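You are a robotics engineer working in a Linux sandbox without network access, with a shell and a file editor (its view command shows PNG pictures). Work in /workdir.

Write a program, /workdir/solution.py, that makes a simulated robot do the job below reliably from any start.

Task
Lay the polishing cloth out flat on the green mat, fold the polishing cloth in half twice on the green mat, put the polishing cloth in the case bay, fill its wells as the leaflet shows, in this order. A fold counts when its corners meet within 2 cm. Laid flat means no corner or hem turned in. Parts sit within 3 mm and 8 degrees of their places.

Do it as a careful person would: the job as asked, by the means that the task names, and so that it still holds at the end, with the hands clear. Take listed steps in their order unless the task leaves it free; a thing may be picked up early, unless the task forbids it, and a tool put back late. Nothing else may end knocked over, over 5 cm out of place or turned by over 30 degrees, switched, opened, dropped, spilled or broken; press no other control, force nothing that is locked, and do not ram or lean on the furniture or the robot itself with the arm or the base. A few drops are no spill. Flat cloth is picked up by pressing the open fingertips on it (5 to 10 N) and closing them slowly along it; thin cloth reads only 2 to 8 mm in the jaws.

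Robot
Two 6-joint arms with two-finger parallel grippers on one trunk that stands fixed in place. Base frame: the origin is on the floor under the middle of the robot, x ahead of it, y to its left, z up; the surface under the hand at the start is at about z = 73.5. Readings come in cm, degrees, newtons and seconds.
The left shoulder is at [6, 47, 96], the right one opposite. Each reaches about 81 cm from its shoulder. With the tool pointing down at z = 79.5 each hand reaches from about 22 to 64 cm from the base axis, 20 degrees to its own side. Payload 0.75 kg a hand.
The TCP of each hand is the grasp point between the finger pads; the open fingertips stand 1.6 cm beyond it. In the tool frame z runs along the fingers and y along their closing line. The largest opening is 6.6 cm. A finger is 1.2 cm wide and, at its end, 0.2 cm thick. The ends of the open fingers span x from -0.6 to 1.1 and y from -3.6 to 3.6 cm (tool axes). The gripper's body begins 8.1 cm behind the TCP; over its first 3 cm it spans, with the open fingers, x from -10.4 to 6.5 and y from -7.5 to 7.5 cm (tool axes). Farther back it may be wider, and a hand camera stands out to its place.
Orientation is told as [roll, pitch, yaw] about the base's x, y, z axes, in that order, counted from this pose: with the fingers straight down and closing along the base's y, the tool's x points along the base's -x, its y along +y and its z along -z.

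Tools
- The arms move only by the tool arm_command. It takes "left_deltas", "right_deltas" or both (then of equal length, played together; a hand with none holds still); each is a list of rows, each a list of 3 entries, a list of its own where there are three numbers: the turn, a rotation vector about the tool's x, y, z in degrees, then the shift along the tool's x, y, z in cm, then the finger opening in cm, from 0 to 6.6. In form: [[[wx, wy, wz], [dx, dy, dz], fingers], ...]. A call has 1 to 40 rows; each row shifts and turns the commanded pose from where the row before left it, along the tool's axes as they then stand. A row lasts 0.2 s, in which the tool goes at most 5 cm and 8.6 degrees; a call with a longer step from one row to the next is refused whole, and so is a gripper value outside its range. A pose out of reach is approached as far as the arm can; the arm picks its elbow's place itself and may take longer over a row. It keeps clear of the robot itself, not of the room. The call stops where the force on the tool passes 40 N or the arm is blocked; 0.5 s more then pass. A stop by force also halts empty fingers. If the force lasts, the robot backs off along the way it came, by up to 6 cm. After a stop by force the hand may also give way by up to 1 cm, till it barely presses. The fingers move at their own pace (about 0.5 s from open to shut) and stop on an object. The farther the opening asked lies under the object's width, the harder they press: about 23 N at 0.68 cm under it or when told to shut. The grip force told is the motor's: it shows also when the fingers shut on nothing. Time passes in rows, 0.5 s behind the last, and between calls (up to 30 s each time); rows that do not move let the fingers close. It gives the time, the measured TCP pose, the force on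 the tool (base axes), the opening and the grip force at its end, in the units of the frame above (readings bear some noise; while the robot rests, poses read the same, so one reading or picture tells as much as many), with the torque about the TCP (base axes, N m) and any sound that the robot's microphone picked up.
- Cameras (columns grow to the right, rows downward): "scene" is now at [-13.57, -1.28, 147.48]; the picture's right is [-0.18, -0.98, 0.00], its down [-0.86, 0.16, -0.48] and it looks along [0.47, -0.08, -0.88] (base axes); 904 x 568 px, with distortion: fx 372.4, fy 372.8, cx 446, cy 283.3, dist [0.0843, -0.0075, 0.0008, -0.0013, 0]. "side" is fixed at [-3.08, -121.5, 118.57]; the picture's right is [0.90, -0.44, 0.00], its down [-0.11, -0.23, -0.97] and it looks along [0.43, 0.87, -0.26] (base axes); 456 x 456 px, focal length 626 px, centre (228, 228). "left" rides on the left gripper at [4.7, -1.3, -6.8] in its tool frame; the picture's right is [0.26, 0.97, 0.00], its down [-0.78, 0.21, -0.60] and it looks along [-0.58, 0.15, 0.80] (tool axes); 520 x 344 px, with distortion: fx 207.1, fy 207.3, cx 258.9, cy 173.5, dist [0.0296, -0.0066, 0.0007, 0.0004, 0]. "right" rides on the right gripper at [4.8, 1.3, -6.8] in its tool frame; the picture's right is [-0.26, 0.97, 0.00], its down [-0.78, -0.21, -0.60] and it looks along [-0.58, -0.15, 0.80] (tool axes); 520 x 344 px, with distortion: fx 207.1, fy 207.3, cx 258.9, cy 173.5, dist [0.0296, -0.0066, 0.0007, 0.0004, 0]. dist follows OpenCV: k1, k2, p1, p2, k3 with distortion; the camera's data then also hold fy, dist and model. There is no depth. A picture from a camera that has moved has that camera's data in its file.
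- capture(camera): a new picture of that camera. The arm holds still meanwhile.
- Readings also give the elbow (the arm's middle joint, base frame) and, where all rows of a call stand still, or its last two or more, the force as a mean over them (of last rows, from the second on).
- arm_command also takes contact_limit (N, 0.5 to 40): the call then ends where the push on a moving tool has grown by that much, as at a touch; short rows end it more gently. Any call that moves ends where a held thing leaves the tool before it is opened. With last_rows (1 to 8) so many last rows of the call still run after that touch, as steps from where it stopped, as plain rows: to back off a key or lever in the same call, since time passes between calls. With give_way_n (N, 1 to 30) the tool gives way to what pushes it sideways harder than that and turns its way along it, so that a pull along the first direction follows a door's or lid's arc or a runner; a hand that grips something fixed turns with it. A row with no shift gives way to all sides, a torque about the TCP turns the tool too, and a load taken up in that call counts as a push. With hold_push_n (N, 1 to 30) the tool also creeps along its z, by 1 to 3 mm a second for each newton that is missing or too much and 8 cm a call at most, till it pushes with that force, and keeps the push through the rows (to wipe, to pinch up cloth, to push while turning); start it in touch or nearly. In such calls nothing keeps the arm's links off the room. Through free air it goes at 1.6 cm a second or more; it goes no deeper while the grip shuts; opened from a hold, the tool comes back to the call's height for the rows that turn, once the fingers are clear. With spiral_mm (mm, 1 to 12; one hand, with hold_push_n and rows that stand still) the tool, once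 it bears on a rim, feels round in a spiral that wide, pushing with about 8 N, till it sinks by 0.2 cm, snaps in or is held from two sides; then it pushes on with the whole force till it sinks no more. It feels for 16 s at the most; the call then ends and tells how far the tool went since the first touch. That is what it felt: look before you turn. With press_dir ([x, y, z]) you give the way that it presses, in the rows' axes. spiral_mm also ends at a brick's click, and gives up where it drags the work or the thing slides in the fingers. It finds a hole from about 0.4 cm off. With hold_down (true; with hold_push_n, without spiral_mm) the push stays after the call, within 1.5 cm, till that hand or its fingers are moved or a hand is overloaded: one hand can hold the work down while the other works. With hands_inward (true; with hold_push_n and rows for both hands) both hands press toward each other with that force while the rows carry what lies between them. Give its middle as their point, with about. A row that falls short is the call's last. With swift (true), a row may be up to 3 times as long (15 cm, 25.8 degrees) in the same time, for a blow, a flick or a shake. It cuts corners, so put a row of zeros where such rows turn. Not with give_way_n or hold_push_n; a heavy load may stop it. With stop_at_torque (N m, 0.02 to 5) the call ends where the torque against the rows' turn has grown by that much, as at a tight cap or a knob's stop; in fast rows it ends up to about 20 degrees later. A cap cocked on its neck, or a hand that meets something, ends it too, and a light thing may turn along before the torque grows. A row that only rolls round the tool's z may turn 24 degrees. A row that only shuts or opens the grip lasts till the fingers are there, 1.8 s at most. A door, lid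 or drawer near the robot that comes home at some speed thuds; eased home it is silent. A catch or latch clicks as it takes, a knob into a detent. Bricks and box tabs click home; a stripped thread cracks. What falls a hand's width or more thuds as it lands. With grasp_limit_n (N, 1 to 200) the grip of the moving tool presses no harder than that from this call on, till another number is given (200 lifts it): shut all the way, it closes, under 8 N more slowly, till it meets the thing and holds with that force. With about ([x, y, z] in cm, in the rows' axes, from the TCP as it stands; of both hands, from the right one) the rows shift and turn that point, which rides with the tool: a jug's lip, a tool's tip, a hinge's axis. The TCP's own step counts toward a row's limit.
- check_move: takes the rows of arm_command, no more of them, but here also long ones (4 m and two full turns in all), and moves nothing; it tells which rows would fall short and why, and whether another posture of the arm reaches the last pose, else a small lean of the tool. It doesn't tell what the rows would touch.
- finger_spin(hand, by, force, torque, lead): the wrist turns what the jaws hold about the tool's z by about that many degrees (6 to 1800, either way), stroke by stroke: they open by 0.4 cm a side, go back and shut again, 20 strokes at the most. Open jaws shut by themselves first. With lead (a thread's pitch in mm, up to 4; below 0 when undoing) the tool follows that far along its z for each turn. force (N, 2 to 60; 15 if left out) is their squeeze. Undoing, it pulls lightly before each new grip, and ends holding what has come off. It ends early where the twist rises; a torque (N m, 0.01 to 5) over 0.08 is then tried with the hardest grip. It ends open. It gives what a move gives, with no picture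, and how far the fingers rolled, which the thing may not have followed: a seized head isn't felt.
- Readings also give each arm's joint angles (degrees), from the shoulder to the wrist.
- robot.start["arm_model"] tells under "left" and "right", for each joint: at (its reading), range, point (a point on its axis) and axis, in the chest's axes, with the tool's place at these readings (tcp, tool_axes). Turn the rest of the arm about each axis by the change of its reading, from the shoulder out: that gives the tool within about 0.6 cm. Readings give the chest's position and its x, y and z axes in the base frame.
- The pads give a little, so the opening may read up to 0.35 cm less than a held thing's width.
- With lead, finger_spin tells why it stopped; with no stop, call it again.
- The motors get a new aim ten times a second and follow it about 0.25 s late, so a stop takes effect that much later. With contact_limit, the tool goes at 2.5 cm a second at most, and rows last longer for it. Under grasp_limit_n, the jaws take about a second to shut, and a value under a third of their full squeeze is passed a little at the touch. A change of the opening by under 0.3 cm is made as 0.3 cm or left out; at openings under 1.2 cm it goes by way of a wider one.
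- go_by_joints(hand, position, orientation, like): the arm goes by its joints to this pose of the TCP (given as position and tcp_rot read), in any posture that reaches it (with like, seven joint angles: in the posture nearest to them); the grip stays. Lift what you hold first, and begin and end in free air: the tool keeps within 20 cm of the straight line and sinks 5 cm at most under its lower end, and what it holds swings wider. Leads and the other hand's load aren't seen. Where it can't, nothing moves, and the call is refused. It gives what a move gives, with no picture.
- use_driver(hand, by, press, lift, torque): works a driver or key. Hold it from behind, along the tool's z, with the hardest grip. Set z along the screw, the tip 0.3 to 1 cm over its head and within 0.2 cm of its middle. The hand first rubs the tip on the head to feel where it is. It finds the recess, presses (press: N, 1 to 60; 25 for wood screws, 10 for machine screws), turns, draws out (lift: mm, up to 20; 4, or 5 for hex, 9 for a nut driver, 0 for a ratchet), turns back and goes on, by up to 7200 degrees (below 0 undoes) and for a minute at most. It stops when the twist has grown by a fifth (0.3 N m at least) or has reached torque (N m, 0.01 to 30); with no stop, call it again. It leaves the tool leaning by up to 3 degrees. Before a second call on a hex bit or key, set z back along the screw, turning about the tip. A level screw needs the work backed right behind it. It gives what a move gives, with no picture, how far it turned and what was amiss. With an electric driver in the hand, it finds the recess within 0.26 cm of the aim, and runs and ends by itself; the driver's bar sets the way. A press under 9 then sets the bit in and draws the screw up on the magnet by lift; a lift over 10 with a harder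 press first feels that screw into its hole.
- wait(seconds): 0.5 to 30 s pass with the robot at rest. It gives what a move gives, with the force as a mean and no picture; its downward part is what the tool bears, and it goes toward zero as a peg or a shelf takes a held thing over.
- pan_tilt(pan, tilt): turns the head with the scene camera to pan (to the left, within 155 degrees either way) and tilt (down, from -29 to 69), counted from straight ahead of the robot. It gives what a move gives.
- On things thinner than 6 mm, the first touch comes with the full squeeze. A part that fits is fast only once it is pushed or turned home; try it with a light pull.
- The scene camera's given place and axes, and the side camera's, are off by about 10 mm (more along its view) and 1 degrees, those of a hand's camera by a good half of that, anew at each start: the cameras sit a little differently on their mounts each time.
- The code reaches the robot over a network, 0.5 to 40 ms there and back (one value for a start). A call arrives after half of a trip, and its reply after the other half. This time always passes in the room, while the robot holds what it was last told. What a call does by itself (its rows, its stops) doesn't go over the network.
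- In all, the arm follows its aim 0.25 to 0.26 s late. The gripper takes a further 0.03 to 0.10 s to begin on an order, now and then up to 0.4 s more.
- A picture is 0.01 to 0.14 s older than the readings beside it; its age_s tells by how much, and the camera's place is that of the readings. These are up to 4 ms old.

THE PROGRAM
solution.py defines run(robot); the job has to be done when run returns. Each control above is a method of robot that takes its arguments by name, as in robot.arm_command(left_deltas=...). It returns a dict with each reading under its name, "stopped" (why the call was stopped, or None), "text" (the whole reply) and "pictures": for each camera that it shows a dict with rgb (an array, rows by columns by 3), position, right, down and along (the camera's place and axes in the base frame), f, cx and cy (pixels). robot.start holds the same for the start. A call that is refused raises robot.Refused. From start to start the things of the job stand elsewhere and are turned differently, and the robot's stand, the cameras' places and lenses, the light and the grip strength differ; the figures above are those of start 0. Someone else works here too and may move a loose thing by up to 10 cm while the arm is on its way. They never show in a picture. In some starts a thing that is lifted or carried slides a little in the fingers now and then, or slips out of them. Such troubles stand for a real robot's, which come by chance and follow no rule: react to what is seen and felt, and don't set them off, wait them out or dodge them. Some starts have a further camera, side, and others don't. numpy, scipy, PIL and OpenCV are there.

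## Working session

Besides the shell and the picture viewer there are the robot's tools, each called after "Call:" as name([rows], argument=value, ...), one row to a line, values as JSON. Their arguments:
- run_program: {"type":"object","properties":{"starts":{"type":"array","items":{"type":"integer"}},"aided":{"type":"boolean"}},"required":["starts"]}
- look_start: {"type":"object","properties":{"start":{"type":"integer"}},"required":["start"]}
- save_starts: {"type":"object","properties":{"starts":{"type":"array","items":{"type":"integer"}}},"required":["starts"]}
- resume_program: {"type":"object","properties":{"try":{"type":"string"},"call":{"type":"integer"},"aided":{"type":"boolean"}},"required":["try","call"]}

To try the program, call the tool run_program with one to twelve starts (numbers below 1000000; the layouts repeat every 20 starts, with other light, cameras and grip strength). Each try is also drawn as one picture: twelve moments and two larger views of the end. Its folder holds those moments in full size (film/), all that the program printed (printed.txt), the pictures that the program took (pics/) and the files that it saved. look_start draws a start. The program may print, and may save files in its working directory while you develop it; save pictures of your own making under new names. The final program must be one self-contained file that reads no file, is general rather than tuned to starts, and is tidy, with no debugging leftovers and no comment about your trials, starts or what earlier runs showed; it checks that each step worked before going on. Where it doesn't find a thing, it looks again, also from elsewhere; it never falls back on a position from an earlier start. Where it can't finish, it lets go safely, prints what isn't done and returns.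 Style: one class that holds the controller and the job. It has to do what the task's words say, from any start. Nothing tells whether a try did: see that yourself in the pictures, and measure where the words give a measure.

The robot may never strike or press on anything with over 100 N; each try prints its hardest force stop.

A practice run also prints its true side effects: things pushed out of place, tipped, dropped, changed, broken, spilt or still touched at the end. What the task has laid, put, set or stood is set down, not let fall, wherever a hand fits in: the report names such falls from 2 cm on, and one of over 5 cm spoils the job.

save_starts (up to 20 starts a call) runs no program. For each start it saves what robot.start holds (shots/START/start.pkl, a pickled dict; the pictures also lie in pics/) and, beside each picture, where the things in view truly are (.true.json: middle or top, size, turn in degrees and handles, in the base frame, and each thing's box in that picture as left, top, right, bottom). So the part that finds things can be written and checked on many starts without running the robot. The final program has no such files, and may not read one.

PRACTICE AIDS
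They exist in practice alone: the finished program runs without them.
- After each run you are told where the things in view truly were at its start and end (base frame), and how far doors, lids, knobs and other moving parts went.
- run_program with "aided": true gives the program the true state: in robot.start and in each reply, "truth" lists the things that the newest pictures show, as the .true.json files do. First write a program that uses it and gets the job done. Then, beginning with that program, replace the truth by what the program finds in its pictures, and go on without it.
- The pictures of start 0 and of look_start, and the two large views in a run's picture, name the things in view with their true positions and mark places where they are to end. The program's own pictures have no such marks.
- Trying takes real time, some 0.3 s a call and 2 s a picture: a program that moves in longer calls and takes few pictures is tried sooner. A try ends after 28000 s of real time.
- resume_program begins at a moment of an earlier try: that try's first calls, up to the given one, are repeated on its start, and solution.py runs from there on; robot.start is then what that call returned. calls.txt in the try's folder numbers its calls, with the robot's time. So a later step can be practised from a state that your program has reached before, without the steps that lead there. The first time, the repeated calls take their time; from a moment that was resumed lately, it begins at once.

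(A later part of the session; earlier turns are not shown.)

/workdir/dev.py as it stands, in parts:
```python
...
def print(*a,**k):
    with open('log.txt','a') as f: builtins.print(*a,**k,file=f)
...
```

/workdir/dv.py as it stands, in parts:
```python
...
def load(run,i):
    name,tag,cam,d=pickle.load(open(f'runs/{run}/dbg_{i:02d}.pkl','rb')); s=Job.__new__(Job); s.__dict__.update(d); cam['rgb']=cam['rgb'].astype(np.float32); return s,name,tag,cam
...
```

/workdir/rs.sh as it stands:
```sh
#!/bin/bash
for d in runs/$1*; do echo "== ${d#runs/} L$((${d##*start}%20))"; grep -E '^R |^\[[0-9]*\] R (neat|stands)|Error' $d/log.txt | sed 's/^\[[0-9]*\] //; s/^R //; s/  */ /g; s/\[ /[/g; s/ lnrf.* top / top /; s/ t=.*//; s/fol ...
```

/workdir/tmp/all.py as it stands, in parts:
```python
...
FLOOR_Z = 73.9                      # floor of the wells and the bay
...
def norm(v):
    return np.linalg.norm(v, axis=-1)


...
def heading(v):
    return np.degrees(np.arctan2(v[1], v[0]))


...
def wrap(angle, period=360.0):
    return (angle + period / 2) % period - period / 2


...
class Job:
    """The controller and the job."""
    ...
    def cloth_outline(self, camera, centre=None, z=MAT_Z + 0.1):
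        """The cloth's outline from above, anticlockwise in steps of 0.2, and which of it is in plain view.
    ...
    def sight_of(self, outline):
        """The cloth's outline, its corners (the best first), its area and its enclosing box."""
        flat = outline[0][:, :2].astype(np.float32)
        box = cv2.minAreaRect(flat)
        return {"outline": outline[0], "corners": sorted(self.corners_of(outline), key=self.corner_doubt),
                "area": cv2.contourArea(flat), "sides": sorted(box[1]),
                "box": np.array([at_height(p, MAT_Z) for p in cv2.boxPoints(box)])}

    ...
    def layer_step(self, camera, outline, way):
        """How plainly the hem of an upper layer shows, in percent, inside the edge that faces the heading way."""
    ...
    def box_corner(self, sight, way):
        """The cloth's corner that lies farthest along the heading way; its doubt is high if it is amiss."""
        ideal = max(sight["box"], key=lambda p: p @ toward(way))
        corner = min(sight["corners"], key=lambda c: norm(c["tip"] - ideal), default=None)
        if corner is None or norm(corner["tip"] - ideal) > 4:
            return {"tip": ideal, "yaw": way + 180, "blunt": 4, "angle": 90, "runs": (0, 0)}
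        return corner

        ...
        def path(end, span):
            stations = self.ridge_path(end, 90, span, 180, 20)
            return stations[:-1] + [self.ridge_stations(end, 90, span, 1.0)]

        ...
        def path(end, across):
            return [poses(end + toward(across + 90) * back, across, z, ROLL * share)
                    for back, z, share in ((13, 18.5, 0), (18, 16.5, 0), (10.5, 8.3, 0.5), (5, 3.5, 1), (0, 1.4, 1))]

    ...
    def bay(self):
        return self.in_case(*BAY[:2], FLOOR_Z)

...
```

```bash
cd /workdir; cat > tmp/t21.py <<'E'
import sys,glob,pickle
sys.path.insert(0,'/workdir')
from dev import *
import builtins
for f in sorted(glob.glob('runs/1*/pic_bay*.pkl')):
    cam,mat,ax,c,op=pickle.load(open(f,'rb')); cam['rgb']=cam['rgb'].astype(np.float32)
    if c is None: continue
    k=sorted(glob.glob(f.split('pic_bay')[0]+'state_*.pkl'))[-1]
    j=Job.__new__(Job); j.__dict__.update(pickle.load(open(k,'rb'))[0]); j.reading['right_opening']=op
    o=j.cloth_outline(cam,j.bay(),FLOOR_Z+.4)
    if o is None: builtins.print(f,'none'); continue
    s=j.sight_of(o); k=j.box_corner(s,45); step=j.layer_step(cam,s['outline'],90+wrap(heading(s['box'][1]-s['box'][0]),90))
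    builtins.print(f[5:17],f[-6:-4],'SP %.1f'%norm(c[:,None]-c[None]).max(),'step %.2f'%step,np.round(s['sides'],1),'a%.0f b%.1f'%(k['angle'],k['blunt']))
E
python3 tmp/t21.py | sort -k4n; cp -r src src_107
```

```text
106_start588 ay SP 0.7 step 0.59 [15.4 15.7] a85 b0.4
105_start560 ay SP 0.9 step 0.58 [15.3 15.6] a88 b0.3
104_start542 ay SP 1.0 step 0.56 [15.6 15.8] a87 b0.3
104_start552 ay SP 1.0 step 0.37 [15.2 15.8] a87 b0.1
105_start562 ay SP 1.0 step 0.27 [15.4 15.8] a89 b0.3
106_start590 ay SP 1.0 step 0.37 [15.1 15.6] a89 b0.2
106_start599 ay SP 1.1 step 0.46 [15.3 15.5] a88 b0.4
104_start540 ay SP 1.3 step 0.38 [15.4 15.6] a89 b0.5
104_start544 ay SP 1.8 step 1.25 [15.9 16.2] a88 b0.2
106_start580 ay SP 2.1 step 1.38 [15.4 15.6] a93 b0.2
106_start582 ay SP 2.5 step 1.46 [15.6 15.7] a92 b0.2
105_start570 ay SP 3.1 step 1.14 [15.7 16.5] a129 b0.0
105_start571 ay SP 3.5 step 1.18 [15.2 15.6] a104 b0.4
105_start575 ay SP 3.5 step 0.48 [15.1 15.9] a110 b0.0
106_start592 ay SP 3.5 step 1.14 [16.3 16.4] a124 b0.2
106_start591 ay SP 3.6 step 1.18 [15.6 15.7] a118 b0.1
104_start548 ay SP 5.2 step 2.18 [17.  17.3] a101 b0.0
104_start546 ay SP 5.7 step 2.77 [15.6 16.8] a86 b0.6
104_start550 ay SP 13.5 step 5.34 [19.4 20.1] a90 b4.0
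104_start553 ay SP 16.6 step 3.08 [18.2 21.1] a90 b4.0
```

Call:
run_program(starts=[600,601,603,605,606,607,609,611,613,614,617,618], aided=true)

```text
start 600: the program ran to its end; ended at 362 s after 335 calls; force stops 3, the hardest at 40 N; side effects: none; picture: runs/107_start600/film.png
truly, at the start (base frame, cm): polishing cloth middle [51.6, 38.3, 74.9], its own corners [[55.9, 45.3, 72.0], [48.5, 39.7, 73.6], [42.5, 30.1, 73.6], [62.6, 35.6, 73.6]], 27% lying open; green mat top [51.0, 6.0, 73.7], turned -90.0 degrees; case bay top [56.5, -25.0, 73.9], turned -90.0 degrees; lens spray middle [32.7, -27.9, 77.9], turned 76.0 degrees; dust blower middle [41.3, -27.2, 77.9], turned -83.0 degrees; swab tube middle [33.1, -17.2, 77.3], turned -169.0 degrees; dusting brush middle [42.0, -33.4, 77.1], turned -109.0 degrees; grease pot middle [41.3, -20.6, 75.3], turned 159.0 degrees; colour filter middle [36.6, -38.0, 75.1], turned -121.0 degrees; colour filter middle [49.2, -49.6, 75.1], turned 172.0 degrees; optics care case middle [56.5, -30.0, 74.7], turned -90.0 degrees; narrow copper plate middle [37.0, -49.5, 74.9], turned -90.0 degrees; wide copper plate middle [37.0, -54.5, 74.9], turned -90.0 degrees
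truly, at the end (base frame, cm): polishing cloth middle [56.0, -25.9, 74.3], its own corners [[62.7, -18.2, 74.3], [62.4, -18.8, 74.1], [62.3, -18.7, 74.0], [62.4, -18.4, 74.5]], 26% lying open; green mat top [51.0, 6.0, 73.7], turned -90.0 degrees; case bay top [56.5, -25.0, 73.9], turned -90.0 degrees; lens spray middle [32.7, -27.9, 77.9], turned 76.0 degrees; dust blower middle [41.3, -27.2, 77.9], turned -83.0 degrees; swab tube middle [33.1, -17.2, 77.3], turned -169.0 degrees; dusting brush middle [42.0, -33.4, 77.1], turned -109.0 degrees; grease pot middle [41.3, -20.6, 75.3], turned 159.0 degrees; colour filter middle [36.6, -38.0, 75.1], turned -121.0 degrees; colour filter middle [49.2, -49.6, 75.1], turned 172.0 degrees; narrow copper plate middle [37.0, -49.5, 74.9], turned -90.0 degrees; wide copper plate middle [37.0, -54.5, 74.9], turned -90.0 degrees; plate rest middle [37.0, -58.5, 74.1], turned 0.0 degrees; wide copper plate middle [37.0, -61.3, 74.9], turned -90.0 degrees; narrow copper plate middle [37.0, -66.7, 74.9], turned -90.0 degrees; lower cell frame middle [47.0, -60.0, 74.1], turned -90.0 degrees

start 601: the program ran to its end; ended at 767 s after 531 calls; force stops 1, the hardest at 40 N; side effects: none; picture: runs/107_start601/film.png
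truly, at the start (base frame, cm): polishing cloth middle [57.3, 41.9, 75.0], its own corners [[62.3, 47.9, 74.1], [54.1, 44.9, 73.6], [45.7, 33.3, 74.2], [68.7, 41.2, 73.6]], 32% lying open; green mat top [51.0, 16.0, 73.7], turned -90.0 degrees; case bay top [56.5, -15.0, 73.9], turned -90.0 degrees; lens spray middle [42.1, -30.5, 77.9], turned -99.0 degrees; dust blower middle [40.8, -15.4, 77.9], turned -153.0 degrees; swab tube middle [33.8, -9.8, 77.3], turned 54.0 degrees; dusting brush middle [32.0, -18.3, 77.1], turned -76.0 degrees; grease pot middle [38.0, -21.5, 75.3], turned -94.0 degrees; colour filter middle [40.7, -8.1, 75.1], turned 174.0 degrees; colour filter middle [35.4, -27.6, 75.1], turned -119.0 degrees
truly, at the end (base frame, cm): polishing cloth middle [41.2, 9.0, 75.3], its own corners [[39.8, 6.7, 73.9], [41.7, 12.2, 73.8], [48.6, 9.4, 75.0], [38.8, 3.7, 77.6]], 20% lying open; green mat top [51.0, 16.0, 73.7], turned -90.0 degrees; case bay top [56.5, -15.0, 73.9], turned -90.0 degrees; lens spray middle [42.1, -30.5, 77.9], turned -99.0 degrees; dust blower middle [40.8, -15.4, 77.9], turned -153.0 degrees; swab tube middle [33.8, -9.8, 77.3], turned 54.0 degrees; dusting brush middle [32.0, -18.3, 77.1], turned -76.0 degrees; grease pot middle [38.0, -21.5, 75.3], turned -94.0 degrees; colour filter middle [40.7, -8.1, 75.1], turned 174.0 degrees; colour filter middle [35.4, -27.6, 75.1], turned -119.0 degrees; wide copper plate middle [37.0, -44.5, 74.9], turned -90.0 degrees; wide copper plate middle [37.0, -51.3, 74.9], turned -90.0 degrees; narrow copper plate middle [37.0, -39.5, 74.9], turned -90.0 degrees; plate rest middle [37.0, -48.5, 74.1], turned 0.0 degrees; narrow copper plate middle [37.0, -56.7, 74.9], turned -90.0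 degrees; lower cell frame middle [47.0, -50.0, 74.1], turned -90.0 degrees

start 603: the program ran to its end; ended at 733 s after 584 calls; force stops 2, the hardest at 40 N; side effects: none; picture: runs/107_start603/film.png
truly, at the start (base frame, cm): polishing cloth middle [47.6, 26.2, 75.3], its own corners [[50.8, 33.6, 75.0], [44.9, 27.6, 73.6], [42.4, 13.7, 74.6], [55.5, 28.4, 73.6]], 23% lying open; green mat top [46.0, 6.0, 73.7], turned -90.0 degrees; case bay top [51.5, -25.0, 73.9], turned -90.0 degrees; lens spray middle [34.1, -27.6, 77.9], turned -39.0 degrees; dust blower middle [36.2, -18.2, 77.9], turned -57.0 degrees; swab tube middle [36.8, -34.3, 77.3], turned -85.0 degrees; dusting brush middle [32.0, -42.7, 77.1], turned -41.0 degrees; grease pot middle [41.4, -48.8, 75.3], turned -94.0 degrees; colour filter middle [26.9, -31.6, 75.1], turned -22.0 degrees; colour filter middle [27.8, -20.5, 75.1], turned -107.0 degrees; optics care case middle [51.5, -30.0, 74.7], turned -90.0 degrees; narrow copper plate middle [32.0, -49.5, 74.9], turned -90.0 degrees
truly, at the end (base frame, cm): polishing cloth middle [36.1, 6.3, 74.2], its own corners [[42.7, 21.6, 74.4], [43.1, 20.6, 74.0], [42.1, -9.0, 73.8], [41.4, -7.3, 75.3]], 47% lying open; green mat top [46.0, 6.0, 73.7], turned -90.0 degrees; case bay top [51.5, -25.0, 73.9], turned -90.0 degrees; lens spray middle [34.1, -27.6, 77.9], turned -39.0 degrees; dust blower middle [36.2, -18.2, 77.9], turned -57.0 degrees; swab tube middle [36.8, -34.3, 77.3], turned -85.0 degrees; dusting brush middle [32.0, -42.7, 77.1], turned -41.0 degrees; grease pot middle [41.4, -48.8, 75.3], turned -94.0 degrees; colour filter middle [26.9, -31.6, 75.1], turned -22.0 degrees; colour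 filter middle [27.8, -20.5, 75.1], turned -107.0 degrees; narrow copper plate middle [32.0, -49.5, 74.9], turned -90.0 degrees; wide copper plate middle [32.0, -54.5, 74.9], turned -90.0 degrees; plate rest middle [32.0, -58.5, 74.1], turned 0.0 degrees; wide copper plate middle [32.0, -61.3, 74.9], turned -90.0 degrees; narrow copper plate middle [32.0, -66.7, 74.9], turned -90.0 degrees; lower cell frame middle [42.0, -60.0, 74.1], turned -90.0 degrees

start 605: the program ran to its end; ended at 779 s after 607 calls; force stops 3, the hardest at 40 N; side effects: none; picture: runs/107_start605/film.png
truly, at the start (base frame, cm): polishing cloth middle [56.5, 47.8, 74.9], its own corners [[56.3, 56.7, 71.7], [51.7, 49.4, 73.6], [50.8, 36.8, 73.6], [62.8, 47.9, 73.6]], 28% lying open; green mat top [56.0, 16.0, 73.7], turned -90.0 degrees; case bay top [61.5, -15.0, 73.9], turned -90.0 degrees; lens spray middle [44.5, -11.1, 77.9], turned 142.0 degrees; dust blower middle [38.8, -13.1, 77.9], turned -10.0 degrees; swab tube middle [43.3, -22.1, 77.3], turned 38.0 degrees; dusting brush middle [48.4, -39.2, 77.1], turned 141.0 degrees; grease pot middle [37.8, -19.6, 75.3], turned -93.0 degrees; colour filter middle [46.4, -27.6, 75.1], turned 33.0 degrees; colour filter middle [37.2, -29.1, 75.1], turned -14.0 degrees
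truly, at the end (base frame, cm): polishing cloth middle [46.2, 13.8, 73.9], its own corners [[33.1, 29.6, 73.8], [56.3, 27.6, 74.2], [53.2, -0.2, 73.8], [32.9, 0.5, 72.2]], 86% lying open; green mat top [56.0, 16.0, 73.7], turned -90.0 degrees; case bay top [61.5, -15.0, 73.9], turned -90.0 degrees; lens spray middle [44.5, -11.1, 77.9], turned 142.0 degrees; dust blower middle [38.8, -13.1, 77.9], turned -10.0 degrees; swab tube middle [43.3, -22.1, 77.3], turned 38.0 degrees; dusting brush middle [48.4, -39.2, 77.1], turned 141.0 degrees; grease pot middle [37.8, -19.6, 75.3], turned -93.0 degrees; colour filter middle [46.4, -27.6, 75.1], turned 33.0 degrees; colour filter middle [37.2, -29.1, 75.1], turned -14.0 degrees; wide copper plate middle [42.0, -44.5, 74.9], turned -90.0 degrees; wide copper plate middle [42.0, -51.3, 74.9], turned -90.0 degrees; narrow copper plate middle [42.0, -39.5, 74.9], turned -90.0 degrees; plate rest middle [42.0, -48.5, 74.1], turned 0.0 degrees; narrow copper plate middle [42.0, -56.7, 74.9], turned -90.0 degrees; lower cell frame middle [52.0, -50.0, 74.1], turned -90.0 degrees

start 606: the program ran to its end; ended at 358 s after 321 calls; force stops 0; side effects: none; picture: runs/107_start606/film.png
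truly, at the start (base frame, cm): polishing cloth middle [48.8, 33.4, 75.1], its own corners [[54.1, 39.4, 74.1], [46.3, 36.4, 73.6], [38.2, 24.5, 73.8], [60.5, 33.7, 73.6]], 31% lying open; green mat top [46.0, 6.0, 73.7], turned -90.0 degrees; case bay top [51.5, -25.0, 73.9], turned -90.0 degrees; lens spray middle [27.2, -37.0, 77.9], turned 3.0 degrees; dust blower middle [35.7, -38.6, 77.9], turned -172.0 degrees; swab tube middle [27.4, -18.0, 77.3], turned 63.0 degrees; dusting brush middle [33.2, -16.8, 77.1], turned 59.0 degrees; grease pot middle [36.1, -29.6, 75.3], turned 61.0 degrees; colour filter middle [42.9, -48.6, 75.1], turned 167.0 degrees; colour filter middle [29.4, -22.8, 75.1], turned -178.0 degrees; optics care case middle [51.5, -30.0, 74.7], turned -90.0 degrees; narrow copper plate middle [32.0, -49.5, 74.9], turned -90.0 degrees
truly, at the end (base frame, cm): polishing cloth middle [51.3, -25.7, 74.3], its own corners [[58.1, -18.0, 74.4], [57.5, -18.5, 74.2], [57.5, -18.3, 74.0], [58.3, -18.5, 74.5]], 26% lying open; green mat top [46.0, 6.0, 73.7], turned -90.0 degrees; case bay top [51.5, -25.0, 73.9], turned -90.0 degrees; lens spray middle [27.2, -37.0, 77.9], turned 3.0 degrees; dust blower middle [35.7, -38.6, 77.9], turned -172.0 degrees; swab tube middle [27.4, -18.0, 77.3], turned 63.0 degrees; dusting brush middle [33.2, -16.8, 77.1], turned 59.0 degrees; grease pot middle [36.1, -29.6, 75.3], turned 61.0 degrees; colour filter middle [42.9, -48.6, 75.1], turned 167.0 degrees; colour filter middle [29.4, -22.8, 75.1], turned -178.0 degrees; narrow copper plate middle [32.0, -49.5, 74.9], turned -90.0 degrees; wide copper plate middle [32.0, -54.5, 74.9], turned -90.0 degrees; plate rest middle [32.0, -58.5, 74.1], turned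 0.0 degrees; wide copper plate middle [32.0, -61.3, 74.9], turned -90.0 degrees; narrow copper plate middle [32.0, -66.7, 74.9], turned -90.0 degrees; lower cell frame middle [42.0, -60.0, 74.1], turned -90.0 degrees

start 607: the program ran to its end; ended at 751 s after 593 calls; force stops 3, the hardest at 40 N; side effects: none; picture: runs/107_start607/film.png
truly, at the start (base frame, cm): polishing cloth middle [44.8, 22.6, 75.2], its own corners [[48.9, 28.4, 74.7], [41.8, 24.7, 73.6], [36.3, 14.6, 73.8], [55.6, 21.6, 73.6]], 25% lying open; green mat top [51.0, -4.0, 73.7], turned -90.0 degrees; case bay top [56.5, -35.0, 73.9], turned -90.0 degrees; lens spray middle [33.5, -46.0, 77.9], turned -143.0 degrees; dust blower middle [41.6, -35.1, 77.9], turned -109.0 degrees; swab tube middle [30.6, -26.1, 77.3], turned -20.0 degrees; dusting brush middle [32.9, -50.8, 77.1], turned 14.0 degrees; grease pot middle [36.7, -27.6, 75.3], turned 53.0 degrees; colour filter middle [40.0, -41.1, 75.1], turned -78.0 degrees; colour filter middle [34.5, -39.5, 75.1], turned -114.0 degrees; optics care case middle [56.5, -40.0, 74.7], turned -90.0 degrees; narrow copper plate middle [37.0, -59.5, 74.9], turned -90.0 degrees
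truly, at the end (base frame, cm): polishing cloth middle [51.1, 10.4, 74.7], its own corners [[51.3, 19.0, 74.7], [62.8, 14.6, 73.6], [41.8, 15.4, 73.7], [39.3, -6.4, 74.3]], 46% lying open; green mat top [51.0, -4.0, 73.7], turned -90.0 degrees; case bay top [56.5, -35.0, 73.9], turned -90.0 degrees; lens spray middle [33.5, -46.0, 77.9], turned -143.0 degrees; dust blower middle [41.6, -35.1, 77.9], turned -109.0 degrees; swab tube middle [30.6, -26.1, 77.3], turned -20.0 degrees; dusting brush middle [32.9, -50.8, 77.1], turned 14.0 degrees; grease pot middle [36.7, -27.6, 75.3], turned 53.0 degrees; colour filter middle [40.0, -41.1, 75.1], turned -78.0 degrees; colour filter middle [34.5, -39.5, 75.1], turned -114.0 degrees; narrow copper plate middle [37.0, -59.5, 74.9], turned -90.0 degrees; wide copper plate middle [37.0, -64.5, 74.9], turned -90.0 degrees; plate rest middle [37.0, -68.5, 74.1], turned 0.0 degrees; wide copper plate middle [37.0, -71.3, 74.9], turned -90.0 degrees; narrow copper plate middle [37.0, -76.7, 74.9], turned -90.0 degrees; lower cell frame middle [47.0, -70.0, 74.1], turned -90.0 degrees

start 609: the program ran to its end; ended at 753 s after 590 calls; force stops 1, the hardest at 40 N; side effects: none; picture: runs/107_start609/film.png
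truly, at the start (base frame, cm): polishing cloth middle [46.9, 38.5, 74.6], its own corners [[44.4, 47.0, 64.6], [43.6, 41.1, 73.6], [36.6, 28.2, 73.6], [57.8, 37.0, 73.6]], 31% lying open; green mat top [46.0, 6.0, 73.7], turned -90.0 degrees; case bay top [51.5, -25.0, 73.9], turned -90.0 degrees; lens spray middle [29.2, -36.9, 77.9], turned -79.0 degrees; dust blower middle [36.0, -15.1, 77.9], turned 148.0 degrees; swab tube middle [37.0, -43.7, 77.3], turned -107.0 degrees; dusting brush middle [29.4, -15.5, 77.1], turned -39.0 degrees; grease pot middle [34.1, -27.8, 75.3], turned -68.0 degrees; colour filter middle [29.7, -42.1, 75.1], turned 100.0 degrees; colour filter middle [31.7, -21.4, 75.1], turned 43.0 degrees; optics care case middle [51.5, -30.0, 74.7], turned -90.0 degrees; narrow copper plate middle [32.0, -49.5, 74.9], turned -90.0 degrees; wide copper plate middle [32.0, -54.5, 74.9], turned -90.0 degrees; plate rest middle [32.0, -58.5, 74.1], turned 0.0 degrees
truly, at the end (base frame, cm): polishing cloth middle [42.4, 6.7, 75.0], its own corners [[42.8, 5.7, 73.8], [49.2, 13.1, 73.8], [42.8, 1.2, 73.8], [34.3, -5.5, 74.3]], 36% lying open; green mat top [46.0, 6.0, 73.7], turned -90.0 degrees; case bay top [51.5, -25.0, 73.9], turned -90.0 degrees; lens spray middle [29.2, -36.9, 77.9], turned -79.0 degrees; dust blower middle [36.0, -15.1, 77.9], turned 150.0 degrees; swab tube middle [37.0, -43.7, 77.3], turned -107.0 degrees; dusting brush middle [28.8, -18.9, 74.5], turned -13.0 degrees; grease pot middle [34.1, -27.8, 75.3], turned -68.0 degrees; colour filter middle [29.7, -42.1, 75.1], turned 100.0 degrees; colour filter middle [31.7, -21.4, 75.1], turned 43.0 degrees; narrow copper plate middle [32.0, -49.5, 74.9], turned -90.0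 degrees; wide copper plate middle [32.0, -54.5, 74.9], turned -90.0 degrees; plate rest middle [32.0, -58.5, 74.1], turned 0.0 degrees; wide copper plate middle [32.0, -61.3, 74.9], turned -90.0 degrees; narrow copper plate middle [32.0, -66.7, 74.9], turned -90.0 degrees; lower cell frame middle [42.0, -60.0, 74.1], turned -90.0 degrees

start 611: the program ran to its end; ended at 657 s after 565 calls; force stops 0; side effects: none; picture: runs/107_start611/film.png
truly, at the start (base frame, cm): polishing cloth middle [51.0, 36.2, 75.2], its own corners [[56.3, 41.8, 74.3], [47.6, 38.7, 73.6], [40.8, 27.7, 73.9], [62.0, 33.2, 73.6]], 28% lying open; green mat top [51.0, 11.0, 73.7], turned -90.0 degrees; case bay top [56.5, -20.0, 73.9], turned -90.0 degrees; lens spray middle [39.1, -21.0, 77.9], turned -94.0 degrees; dust blower middle [41.4, -31.5, 77.9], turned 17.0 degrees; swab tube middle [43.1, -42.2, 77.3], turned -54.0 degrees; dusting brush middle [41.6, -13.8, 77.1], turned -69.0 degrees; grease pot middle [49.8, -44.0, 75.3], turned 5.0 degrees; colour filter middle [32.0, -37.3, 75.1], turned -30.0 degrees; colour filter middle [35.0, -28.5, 75.1], turned -117.0 degrees; optics care case middle [56.5, -25.0, 74.7], turned -90.0 degrees; narrow copper plate middle [37.0, -44.5, 74.9], turned -90.0 degrees; wide copper plate middle [37.0, -49.5, 74.9], turned -90.0 degrees; plate rest middle [37.0, -53.5, 74.1], turned 0.0 degrees; lower cell frame middle [47.0, -55.0, 74.1], turned -90.0 degrees; wide copper plate middle [37.0, -56.3, 74.9], turned -90.0 degrees
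truly, at the end (base frame, cm): polishing cloth middle [55.4, -21.3, 74.3], its own corners [[62.1, -13.4, 74.4], [61.1, -13.8, 74.2], [60.7, -13.6, 74.0], [61.8, -13.5, 74.6]], 27% lying open; green mat top [51.0, 11.0, 73.7], turned -90.0 degrees; case bay top [56.4, -20.3, 73.9], turned -90.0 degrees; lens spray middle [63.7, -32.4, 78.3], turned -116.0 degrees; dust blower middle [63.6, -37.4, 78.3], turned 8.0 degrees; swab tube middle [58.3, -32.5, 77.7], turned -44.0 degrees; dusting brush middle [58.3, -37.4, 77.5], turned -93.0 degrees; grease pot middle [53.9, -34.9, 75.7], turned 14.0 degrees; colour filter middle [49.2, -32.5, 75.5], turned -44.0 degrees; colour filter middle [49.3, -37.5, 75.5], turned -136.0 degrees; wide copper plate middle [37.0, -49.5, 74.9], turned -90.0 degrees; narrow copper plate middle [37.0, -44.5, 74.9], turned -90.0 degrees; wide copper plate middle [37.0, -56.3, 74.9], turned -90.0 degrees; plate rest middle [37.0, -53.5, 74.1], turned 0.0 degrees; narrow copper plate middle [37.0, -61.7, 74.9], turned -90.0 degrees; lower cell frame middle [47.0, -55.0, 74.1], turned -90.0 degrees

start 613: the program ran to its end; ended at 738 s after 578 calls; force stops 0; side effects: none; picture: runs/107_start613/film.png
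truly, at the start (base frame, cm): polishing cloth middle [50.3, 35.8, 75.2], its own corners [[53.8, 40.3, 74.3], [46.8, 37.6, 73.6], [42.0, 27.9, 73.8], [62.1, 34.9, 73.6]], 27% lying open; green mat top [51.0, 11.0, 73.7], turned -90.0 degrees; case bay top [56.5, -20.0, 73.9], turned -90.0 degrees; lens spray middle [37.1, -23.0, 77.9], turned 18.0 degrees; dust blower middle [42.6, -17.0, 77.9], turned 162.0 degrees; swab tube middle [53.9, -43.8, 77.3], turned -106.0 degrees; dusting brush middle [34.7, -36.2, 77.1], turned 60.0 degrees; grease pot middle [32.2, -12.0, 75.3], turned -5.0 degrees; colour filter middle [40.2, -37.9, 75.1], turned -55.0 degrees; colour filter middle [41.6, -10.9, 75.1], turned -88.0 degrees; optics care case middle [56.5, -25.0, 74.7], turned -90.0 degrees; narrow copper plate middle [37.0, -44.5, 74.9], turned -90.0 degrees; wide copper plate middle [37.0, -49.5, 74.9], turned -90.0 degrees
truly, at the end (base frame, cm): polishing cloth middle [51.9, 10.0, 74.0], its own corners [[66.1, 25.3, 73.8], [36.9, 23.5, 74.9], [39.2, -5.7, 74.0], [62.2, -3.4, 73.8]], 91% lying open; green mat top [51.0, 11.0, 73.7], turned -90.0 degrees; case bay top [56.5, -20.0, 73.9], turned -90.0 degrees; lens spray middle [37.1, -23.0, 77.9], turned 18.0 degrees; dust blower middle [42.6, -17.0, 77.9], turned 162.0 degrees; swab tube middle [53.9, -43.8, 77.3], turned -106.0 degrees; dusting brush middle [34.7, -36.2, 77.1], turned 60.0 degrees; grease pot middle [32.2, -12.0, 75.3], turned -5.0 degrees; colour filter middle [40.2, -37.9, 75.1], turned -55.0 degrees; colour filter middle [41.6, -10.9, 75.1], turned -88.0 degrees; narrow copper plate middle [37.0, -44.5, 74.9], turned -90.0 degrees; wide copper plate middle [37.0, -49.5, 74.9], turned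 -90.0 degrees; wide copper plate middle [37.0, -56.3, 74.9], turned -90.0 degrees; plate rest middle [37.0, -53.5, 74.1], turned 0.0 degrees; narrow copper plate middle [37.0, -61.7, 74.9], turned -90.0 degrees; lower cell frame middle [47.0, -55.0, 74.1], turned -90.0 degrees

start 614: the program ran to its end; ended at 740 s after 592 calls; force stops 2, the hardest at 40 N; side effects: none; picture: runs/107_start614/film.png
truly, at the start (base frame, cm): polishing cloth middle [50.5, 41.1, 75.2], its own corners [[55.3, 47.3, 74.3], [47.7, 43.9, 73.6], [41.7, 31.7, 73.8], [60.2, 39.8, 73.6]], 26% lying open; green mat top [46.0, 16.0, 73.7], turned -90.0 degrees; case bay top [51.5, -15.0, 73.9], turned -90.0 degrees; lens spray middle [36.8, -15.5, 77.9], turned 145.0 degrees; dust blower middle [30.0, -13.3, 77.9], turned 38.0 degrees; swab tube middle [35.0, -6.5, 77.3], turned -136.0 degrees; dusting brush middle [35.0, -24.1, 77.1], turned -80.0 degrees; grease pot middle [29.6, -20.7, 75.3], turned 160.0 degrees; colour filter middle [29.1, -28.4, 75.1], turned -61.0 degrees; colour filter middle [36.7, -32.0, 75.1], turned 147.0 degrees; optics care case middle [51.5, -20.0, 74.7], turned -90.0 degrees; narrow copper plate middle [32.0, -39.5, 74.9], turned -90.0 degrees; wide copper plate middle [32.0, -44.5, 74.9], turned -90.0 degrees
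truly, at the end (base frame, cm): polishing cloth middle [43.9, 16.4, 73.8], its own corners [[28.8, 1.8, 73.9], [29.8, 31.6, 74.0], [58.5, 31.4, 73.8], [58.2, 1.8, 74.3]], 99% lying open; case bay top [51.5, -15.0, 73.9], turned -90.0 degrees; lens spray middle [36.8, -15.5, 77.9], turned 145.0 degrees; dust blower middle [30.0, -13.3, 77.9], turned 38.0 degrees; swab tube middle [35.0, -6.5, 77.3], turned -136.0 degrees; dusting brush middle [35.0, -24.1, 77.1], turned -80.0 degrees; grease pot middle [29.6, -20.7, 75.3], turned 160.0 degrees; colour filter middle [29.1, -28.4, 75.1], turned -61.0 degrees; colour filter middle [36.7, -32.0, 75.1], turned 147.0 degrees; wide copper plate middle [32.0, -44.5, 74.9], turned -90.0 degrees; wide copper plate middle [32.0, -51.3, 74.9], turned -90.0 degrees; narrow copper plate middle [32.0, -39.5, 74.9], turned -90.0 degrees; plate rest middle [32.0, -48.5, 74.1], turned 0.0 degrees; narrow copper plate middle [32.0, -56.7, 74.9], turned -90.0 degrees; lower cell frame middle [42.0, -50.0, 74.1], turned -90.0 degrees; upper cell frame middle [51.0, -50.0, 74.0], turned -90.0 degrees

start 617: the program ran to its end; ended at 729 s after 620 calls; force stops 4, the hardest at 40 N; side effects: none; picture: runs/107_start617/film.png
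truly, at the start (base frame, cm): polishing cloth middle [44.2, 39.7, 74.5], its own corners [[40.0, 45.6, 63.8], [41.1, 39.7, 73.6], [39.2, 27.4, 73.6], [52.0, 40.5, 73.6]], 22% lying open; green mat top [46.0, 6.0, 73.7], turned -90.0 degrees; case bay top [51.5, -25.0, 73.9], turned -90.0 degrees; lens spray middle [26.7, -16.2, 77.9], turned -145.0 degrees; dust blower middle [31.6, -36.1, 77.9], turned 172.0 degrees; swab tube middle [31.1, -28.8, 77.3], turned 33.0 degrees; dusting brush middle [38.8, -39.2, 77.1], turned -89.0 degrees; grease pot middle [33.9, -17.9, 75.3], turned -84.0 degrees; colour filter middle [27.8, -42.2, 75.1], turned -81.0 degrees; colour filter middle [36.6, -24.0, 75.1], turned -114.0 degrees; optics care case middle [51.5, -30.0, 74.7], turned -90.0 degrees; narrow copper plate middle [32.0, -49.5, 74.9], turned -90.0 degrees
truly, at the end (base frame, cm): polishing cloth middle [36.6, 6.4, 74.4], its own corners [[40.5, 19.3, 74.5], [42.0, -5.5, 74.1], [44.4, -8.1, 74.0], [36.9, 17.7, 76.5]], 46% lying open; green mat top [46.0, 6.0, 73.7], turned -90.0 degrees; case bay top [51.5, -25.0, 73.9], turned -90.0 degrees; lens spray middle [26.7, -16.2, 77.9], turned -145.0 degrees; dust blower middle [31.6, -36.1, 77.9], turned 172.0 degrees; swab tube middle [31.1, -28.8, 77.3], turned 33.0 degrees; dusting brush middle [38.8, -39.2, 77.1], turned -89.0 degrees; grease pot middle [33.9, -17.9, 75.3], turned -84.0 degrees; colour filter middle [27.8, -42.2, 75.1], turned -81.0 degrees; colour filter middle [36.6, -24.0, 75.1], turned -114.0 degrees; narrow copper plate middle [32.0, -49.5, 74.9], turned -90.0 degrees; wide copper plate middle [32.0, -54.5, 74.9], turned -90.0 degrees; plate rest middle [32.0, -58.5, 74.1], turned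 0.0 degrees; wide copper plate middle [32.0, -61.3, 74.9], turned -90.0 degrees; narrow copper plate middle [32.0, -66.7, 74.9], turned -90.0 degrees; lower cell frame middle [42.0, -60.0, 74.1], turned -90.0 degrees

start 618: the program ran to its end; ended at 734 s after 558 calls; force stops 1, the hardest at 47 N; side effects: none; picture: runs/107_start618/film.png
truly, at the start (base frame, cm): polishing cloth middle [54.7, 29.1, 75.2], its own corners [[58.3, 35.4, 74.8], [51.5, 30.9, 73.6], [46.8, 17.5, 73.8], [65.4, 31.7, 73.6]], 29% lying open; green mat top [51.0, 1.0, 73.7], turned -90.0 degrees; case bay top [56.5, -30.0, 73.9], turned -90.0 degrees; lens spray middle [42.5, -37.4, 77.9], turned -29.0 degrees; dust blower middle [39.7, -30.0, 77.9], turned 77.0 degrees; swab tube middle [30.9, -32.7, 77.3], turned 176.0 degrees; dusting brush middle [33.3, -27.2, 77.1], turned 138.0 degrees; grease pot middle [33.4, -38.2, 75.3], turned -158.0 degrees; colour filter middle [34.7, -45.6, 75.1], turned -137.0 degrees; colour filter middle [37.0, -22.0, 75.1], turned 104.0 degrees; optics care case middle [56.5, -35.0, 74.7], turned -90.0 degrees; narrow copper plate middle [37.0, -54.5, 74.9], turned -90.0 degrees
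truly, at the end (base frame, cm): polishing cloth middle [51.5, 1.3, 73.9], its own corners [[66.5, -13.8, 74.2], [65.7, 16.0, 73.8], [37.1, 16.4, 74.4], [36.9, -13.0, 73.8]], 98% lying open; green mat top [51.0, 1.0, 73.7], turned -90.0 degrees; case bay top [55.1, -31.3, 73.9], turned -85.0 degrees; lens spray middle [42.5, -37.4, 77.9], turned -29.0 degrees; dust blower middle [39.7, -30.0, 77.9], turned 77.0 degrees; swab tube middle [30.9, -32.7, 77.3], turned 176.0 degrees; dusting brush middle [33.3, -27.2, 77.1], turned 138.0 degrees; grease pot middle [33.4, -38.2, 75.3], turned -158.0 degrees; colour filter middle [34.7, -45.6, 75.1], turned -137.0 degrees; colour filter middle [37.0, -22.0, 75.1], turned 104.0 degrees; narrow copper plate middle [37.0, -54.5, 74.9], turned -90.0 degrees; wide copper plate middle [37.0, -59.5, 74.9], turned -90.0 degrees; plate rest middle [37.0, -63.5, 74.1], turned 0.0 degrees; wide copper plate middle [37.0, -66.3, 74.9], turned -90.0 degrees; narrow copper plate middle [37.0, -71.7, 74.9], turned -90.0 degrees; lower cell frame middle [47.0, -65.0, 74.1], turned -90.0 degrees
```

```bash
cd /workdir; ./rs.sh 107 75 | sed 's/ over [^ ]*//g; s/ top [^ ]*//g'; grep -A14 Traceback runs/107_start600/log.txt | tail -8; tail -5 runs/107_start606/log.txt | cut -c1-200
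```

```text
== 107_start600 L0
draw; A@99/27.8; spread; flat@139 a862 #3; F1 0.26/0.19 a438 [15.1 30.1] @172 #4; F2 0.26/0.26 a221 [15.1 15.8] SP 1.44 @224 #5; stow True 0.42 a228 [15.5 15.8] SP 0.71 @256 #6; neat? step 0.42 angle 92 blunt 0.1 sides [15.2 15.5]; MEET True; 
  unfold-square - @261; draw; draw; draw; draw; draw; draw; draw; draw; draw; draw; draw; draw; draw; draw; draw; draw; draw; draw; draw; draw; draw; draw; draw; draw; draw; draw; draw; draw; draw; draw; draw; draw; draw; draw; draw; draw; draw; draw; draw; draw; draw; draw; draw; draw; draw; draw; draw; draw; draw; draw; draw; draw; draw; draw; draw; draw; draw; draw; draw; draw;  [stops f3 l0 s0]
== 107_start601 L1
draw; A@99/28.3; spread; pull; pull; pull; B@258/29.0; B@306/28.6; B@350/25.4; A@398/29.1; pull; pull; pull; A@470/25.0; pull; pull; pull; draw; A@583/33.9; pull; pull; pull; A-fail@617/-; pull; pull; pull; A-fail@644/-; pull; pull; pull; draw; A-fail@728/-; timeout;  [stops f1 l1 s0]
== 107_start603 L3
draw; A@101/36.6; B@148/28.4; A-fail@185/31.1; A@264/39.7; B@313/29.7; pull; flat@340 a886 #7; F1 0.27/0.23 a446 [15.2 30.2] @374 #8; F2 False 0.00/0.29 a413 [16.4 28.9] @419 #9; 
  unfold-strip; A@477/30.0; pull; flat@511 a882 #11; F1 0.23/0.99 a415 [14.4 30.7] @548 #12; 
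  unfold-strip; A@612/42.8; B@664/28.8; pull; flat@691 a883 #15; timeout;  [stops f2 l2 s0]
== 107_start605 L5
draw; A-fail@100/32.5; draw; A@240/30.5; pull; pull; flat@303 a855 #6; F1 0.29/0.21 a443 [15.1 30.5] @342 #7; F2 0.26/0.23 a214 [15.5 15.9] SP 4.59 @395 #8; stow True 0.39 a218 [15.7 16.5] SP 4.32 @432 #9; neat? step 1.27 angle 90 blunt 4.0 sides [8.9 19. ]; MEET False; 
  unfold-square 0.31 @464; draw; B@552/28.4; pull; B@623/29.8; pull; B@695/29.1; pull; B@772/29.2; timeout;  [stops f3 l0 s0]
== 107_start606 L6
draw; A@95/29.1; spread; flat@126 a865 #3; F1 0.23/0.29 a446 [15.3 30.3] @159 #4; F2 0.27/0.25 a233 [15.3 16.1] SP 1.36 @213 #5; stow True 0.38 a242 [16.1 16.1] SP 0.96 @247 #6; neat? step 0.50 angle 87 blunt 0.4 sides [15.5 15.6]; MEET True; 
  unfold-square - @252; draw; draw; draw; draw; draw; draw; draw; draw; draw; draw; draw; draw; draw; draw; draw; draw; draw; draw; draw; draw; draw; draw; draw; draw; draw; draw; draw; draw; draw; draw; draw; draw; draw; draw; draw; draw; draw; draw; draw; draw; draw; draw; draw; draw; draw; draw; draw; draw; draw; draw; draw; draw; draw; draw; draw; draw; draw; draw; draw; draw;  [stops f0 l0 s1]
== 107_start607 L7
draw; A-fail@91/-; A-fail@159/-; A-fail@214/-; A@274(b)/38.8; B@336/28.6; pull; pull; pull; A@438/39.2; B@501/27.9; pull; flat@530 a865 #12; F1 0.22/0.24 a451 [15.2 31.3] @565 #13; 
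  unfold-strip; A@630/29.2; B@677/27.8; pull; B-fail@710/-; B-fail@711/-; B-fail@712/-; draw; timeout;  [stops f3 l0 s0]
== 107_start609 L9
draw; A@97/30.0; pull; pull; flat@159 a878 #4; F1 0.23/0.23 a449 [15.4 30.5] @193 #5; F2 False 0.24/0.00 a405 [15.1 28.3] @242 #6; 
  unfold-strip; A@301/29.6; flat@305 a864 #7; F1 0.24/0.23 a447 [15.1 31.2] @340 #8; F2 False 0.28/0.18 a397 [15.7 27.7] @390 #9; 
  unfold-strip; A@454/29.6; pull; pull; flat@511 a879 #12; F1 0.23/0.28 a451 [15.4 30.5] @545 #13; F2 0.22/0.26 a226 [15.4 15.9] SP 1.48 @606 #14; stow True 0.41 a242 [16. 16.2] SP 1.30 @638 #15; neat? step 0.33 angle 87 blunt 0.3 sides [15.3 15.9]; MEET True; 
  unfold-square 0.19 @673; A-fail@728/43.9; timeout;  [stops f1 l2 s0]
== 107_start611 L11
draw; A@94/27.5; spread; pull; pull; flat@192 a865 #5; F1 0.21/0.24 a436 [15. 30.2] @225 #6; F2 0.18/0.24 a231 [15.2 15.9] SP 2.16 @285 #7; stow True 0.42 a224 [15.7 16. ] SP 1.46 @318 #8; neat? step 0.54 angle 90 blunt 0.2 sides [15.2 15.6]; MEET True; stands 0.07 seen 62 like 0.84; part dust blower True 48s  (73.9, 0); stands 0.35 seen 24 like 0.80; part lens spray True 47s  (73.9, 0); stands 0.09 seen 69 like 0.62; part dusting brush True 53s  (73.9, 0); stands 0.22 seen 39 like 0.86; part swab tube True 47s  (73.9, 0); stands 0.68 seen 43 like 0.32; part grease pot True 49s  (73.9, 0); stands 0.07 seen 75 like 0.99; part green filter True 42s  (73.9, 0); stands 0.12 seen 48 like 1.00; part red filter True 44s  (73.9, 0);  [stops f0 l1 s0]
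== 107_start613 L13
draw; A@97/28.4; spread; pull; pull; flat@186 a866 #5; F1 0.27/0.24 a433 [15.2 29.7] @226 #6; 
  unfold-strip; A@282/29.8; pull; pull; flat@338 a872 #9; F1 0.27/0.20 a442 [15.1 30.7] @372 #10; F2 False 0.00/0.20 a407 [15.7 29.1] @417 #11; 
  unfold-strip; A-fail@462/31.0; A-fail@521/29.8; A@606/41.5; draw; A-fail@640/-; B@680/26.3; pull; pull; timeout;  [stops f0 l1 s0]
== 107_start614 L14
draw; A@104/43.0; draw; A@207/36.5; B@260/28.4; pull; flat@292 a869 #6; F1 0.22/0.27 a443 [15.1 30.3] @325 #7; F2 False 0.22/0.21 a388 [15.5 26.8] @366 #8; 
  unfold-strip; A@433/28.9; pull; pull; pull; flat@517 a856 #12; F1 0.25/0.20 a472 [17.2 33.2] @550 #13; 
  unfold-strip; A-fail@574/-; B@628/28.1; A@677/29.1; pull; pull; timeout;  [stops f2 l1 s11]
== 107_start617 L17
draw; A@92/28.7; pull; flat@124 a871 #3; F1 0.23/0.27 a447 [15.2 30.1] @158 #4; F2 False 0.15/0.19 a393 [15.8 27.1] @221 #5; 
  unfold-strip; A@276/29.1; pull; flat@304 a876 #7; F1 0.23/0.27 a423 [15. 29.9] @338 #8; 
  unfold-strip; A@409/43.0; B@475/29.2; A@586/42.5; B@637/28.8; pull; flat@666 a874 #13; F1 0.27/0.27 a422 [15.1 30.2] @699 #14; 
  unfold-strip; A-fail@722/-; timeout;  [stops f4 l0 s48]
== 107_start618 L18
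draw; A@89/28.3; spread; flat@125 a871 #3; F1 0.22/0.22 a451 [15.1 30.2] @158 #4; F2 0.70/0.22 a234 [15.3 16. ] SP 2.06 @211 #5; stow False 0.19 a234 [15.8 15.9] SP 2.86 @258 #6; stow True 0.32 a226 [15.5 16. ] SP 2.81 @301 #7; neat? step 3.07 angle 93 blunt 0.7 sides [15.4 15.9]; MEET False; 
  unfold-square - @306; draw; draw; draw; draw; A@480/28.0; spread; flat@511 a874 #14; F1 0.29/0.22 a447 [15.1 30.4] @545 #15; F2 0.16/0.26 a234 [15.5 16.2] SP 2.14 @597 #16; 
  unfold-square 0.29 @622; A@670/27.7; spread; pull; timeout;  [stops f1 l3 s2]
[319] SNAP 66 see t=353.4 [[12.1, -24.0, 0.7], [11.5, -24.5, 0.5], [11.5, -24.3, 0.3], [12.3, -24.5, 0.8]] top 75.8 open 0.26
    area 242 sides 16.1 16.2 over 22.3 | [ -3.  -24.8] y-44 a92 b0.4 r15,17 d0.4 | [ 14.  -38.1] y154 a99 b0.2 r9,6 d0.6 | [ 12.8 -24.1] y-135 a89 b0.6 r17,17 d0.8 | [ -0.8 -41.1] y63 a103 b0.5 r17,1 
[319] flat? area 242 hems [14.1 15.8 16.4 15.2] angles [ 89.  92. 103.  99.] blunt [0.6 0.4 0.5 0.2] over 22.3 t=353.4
[319] hem None t=353.4
R draw
```

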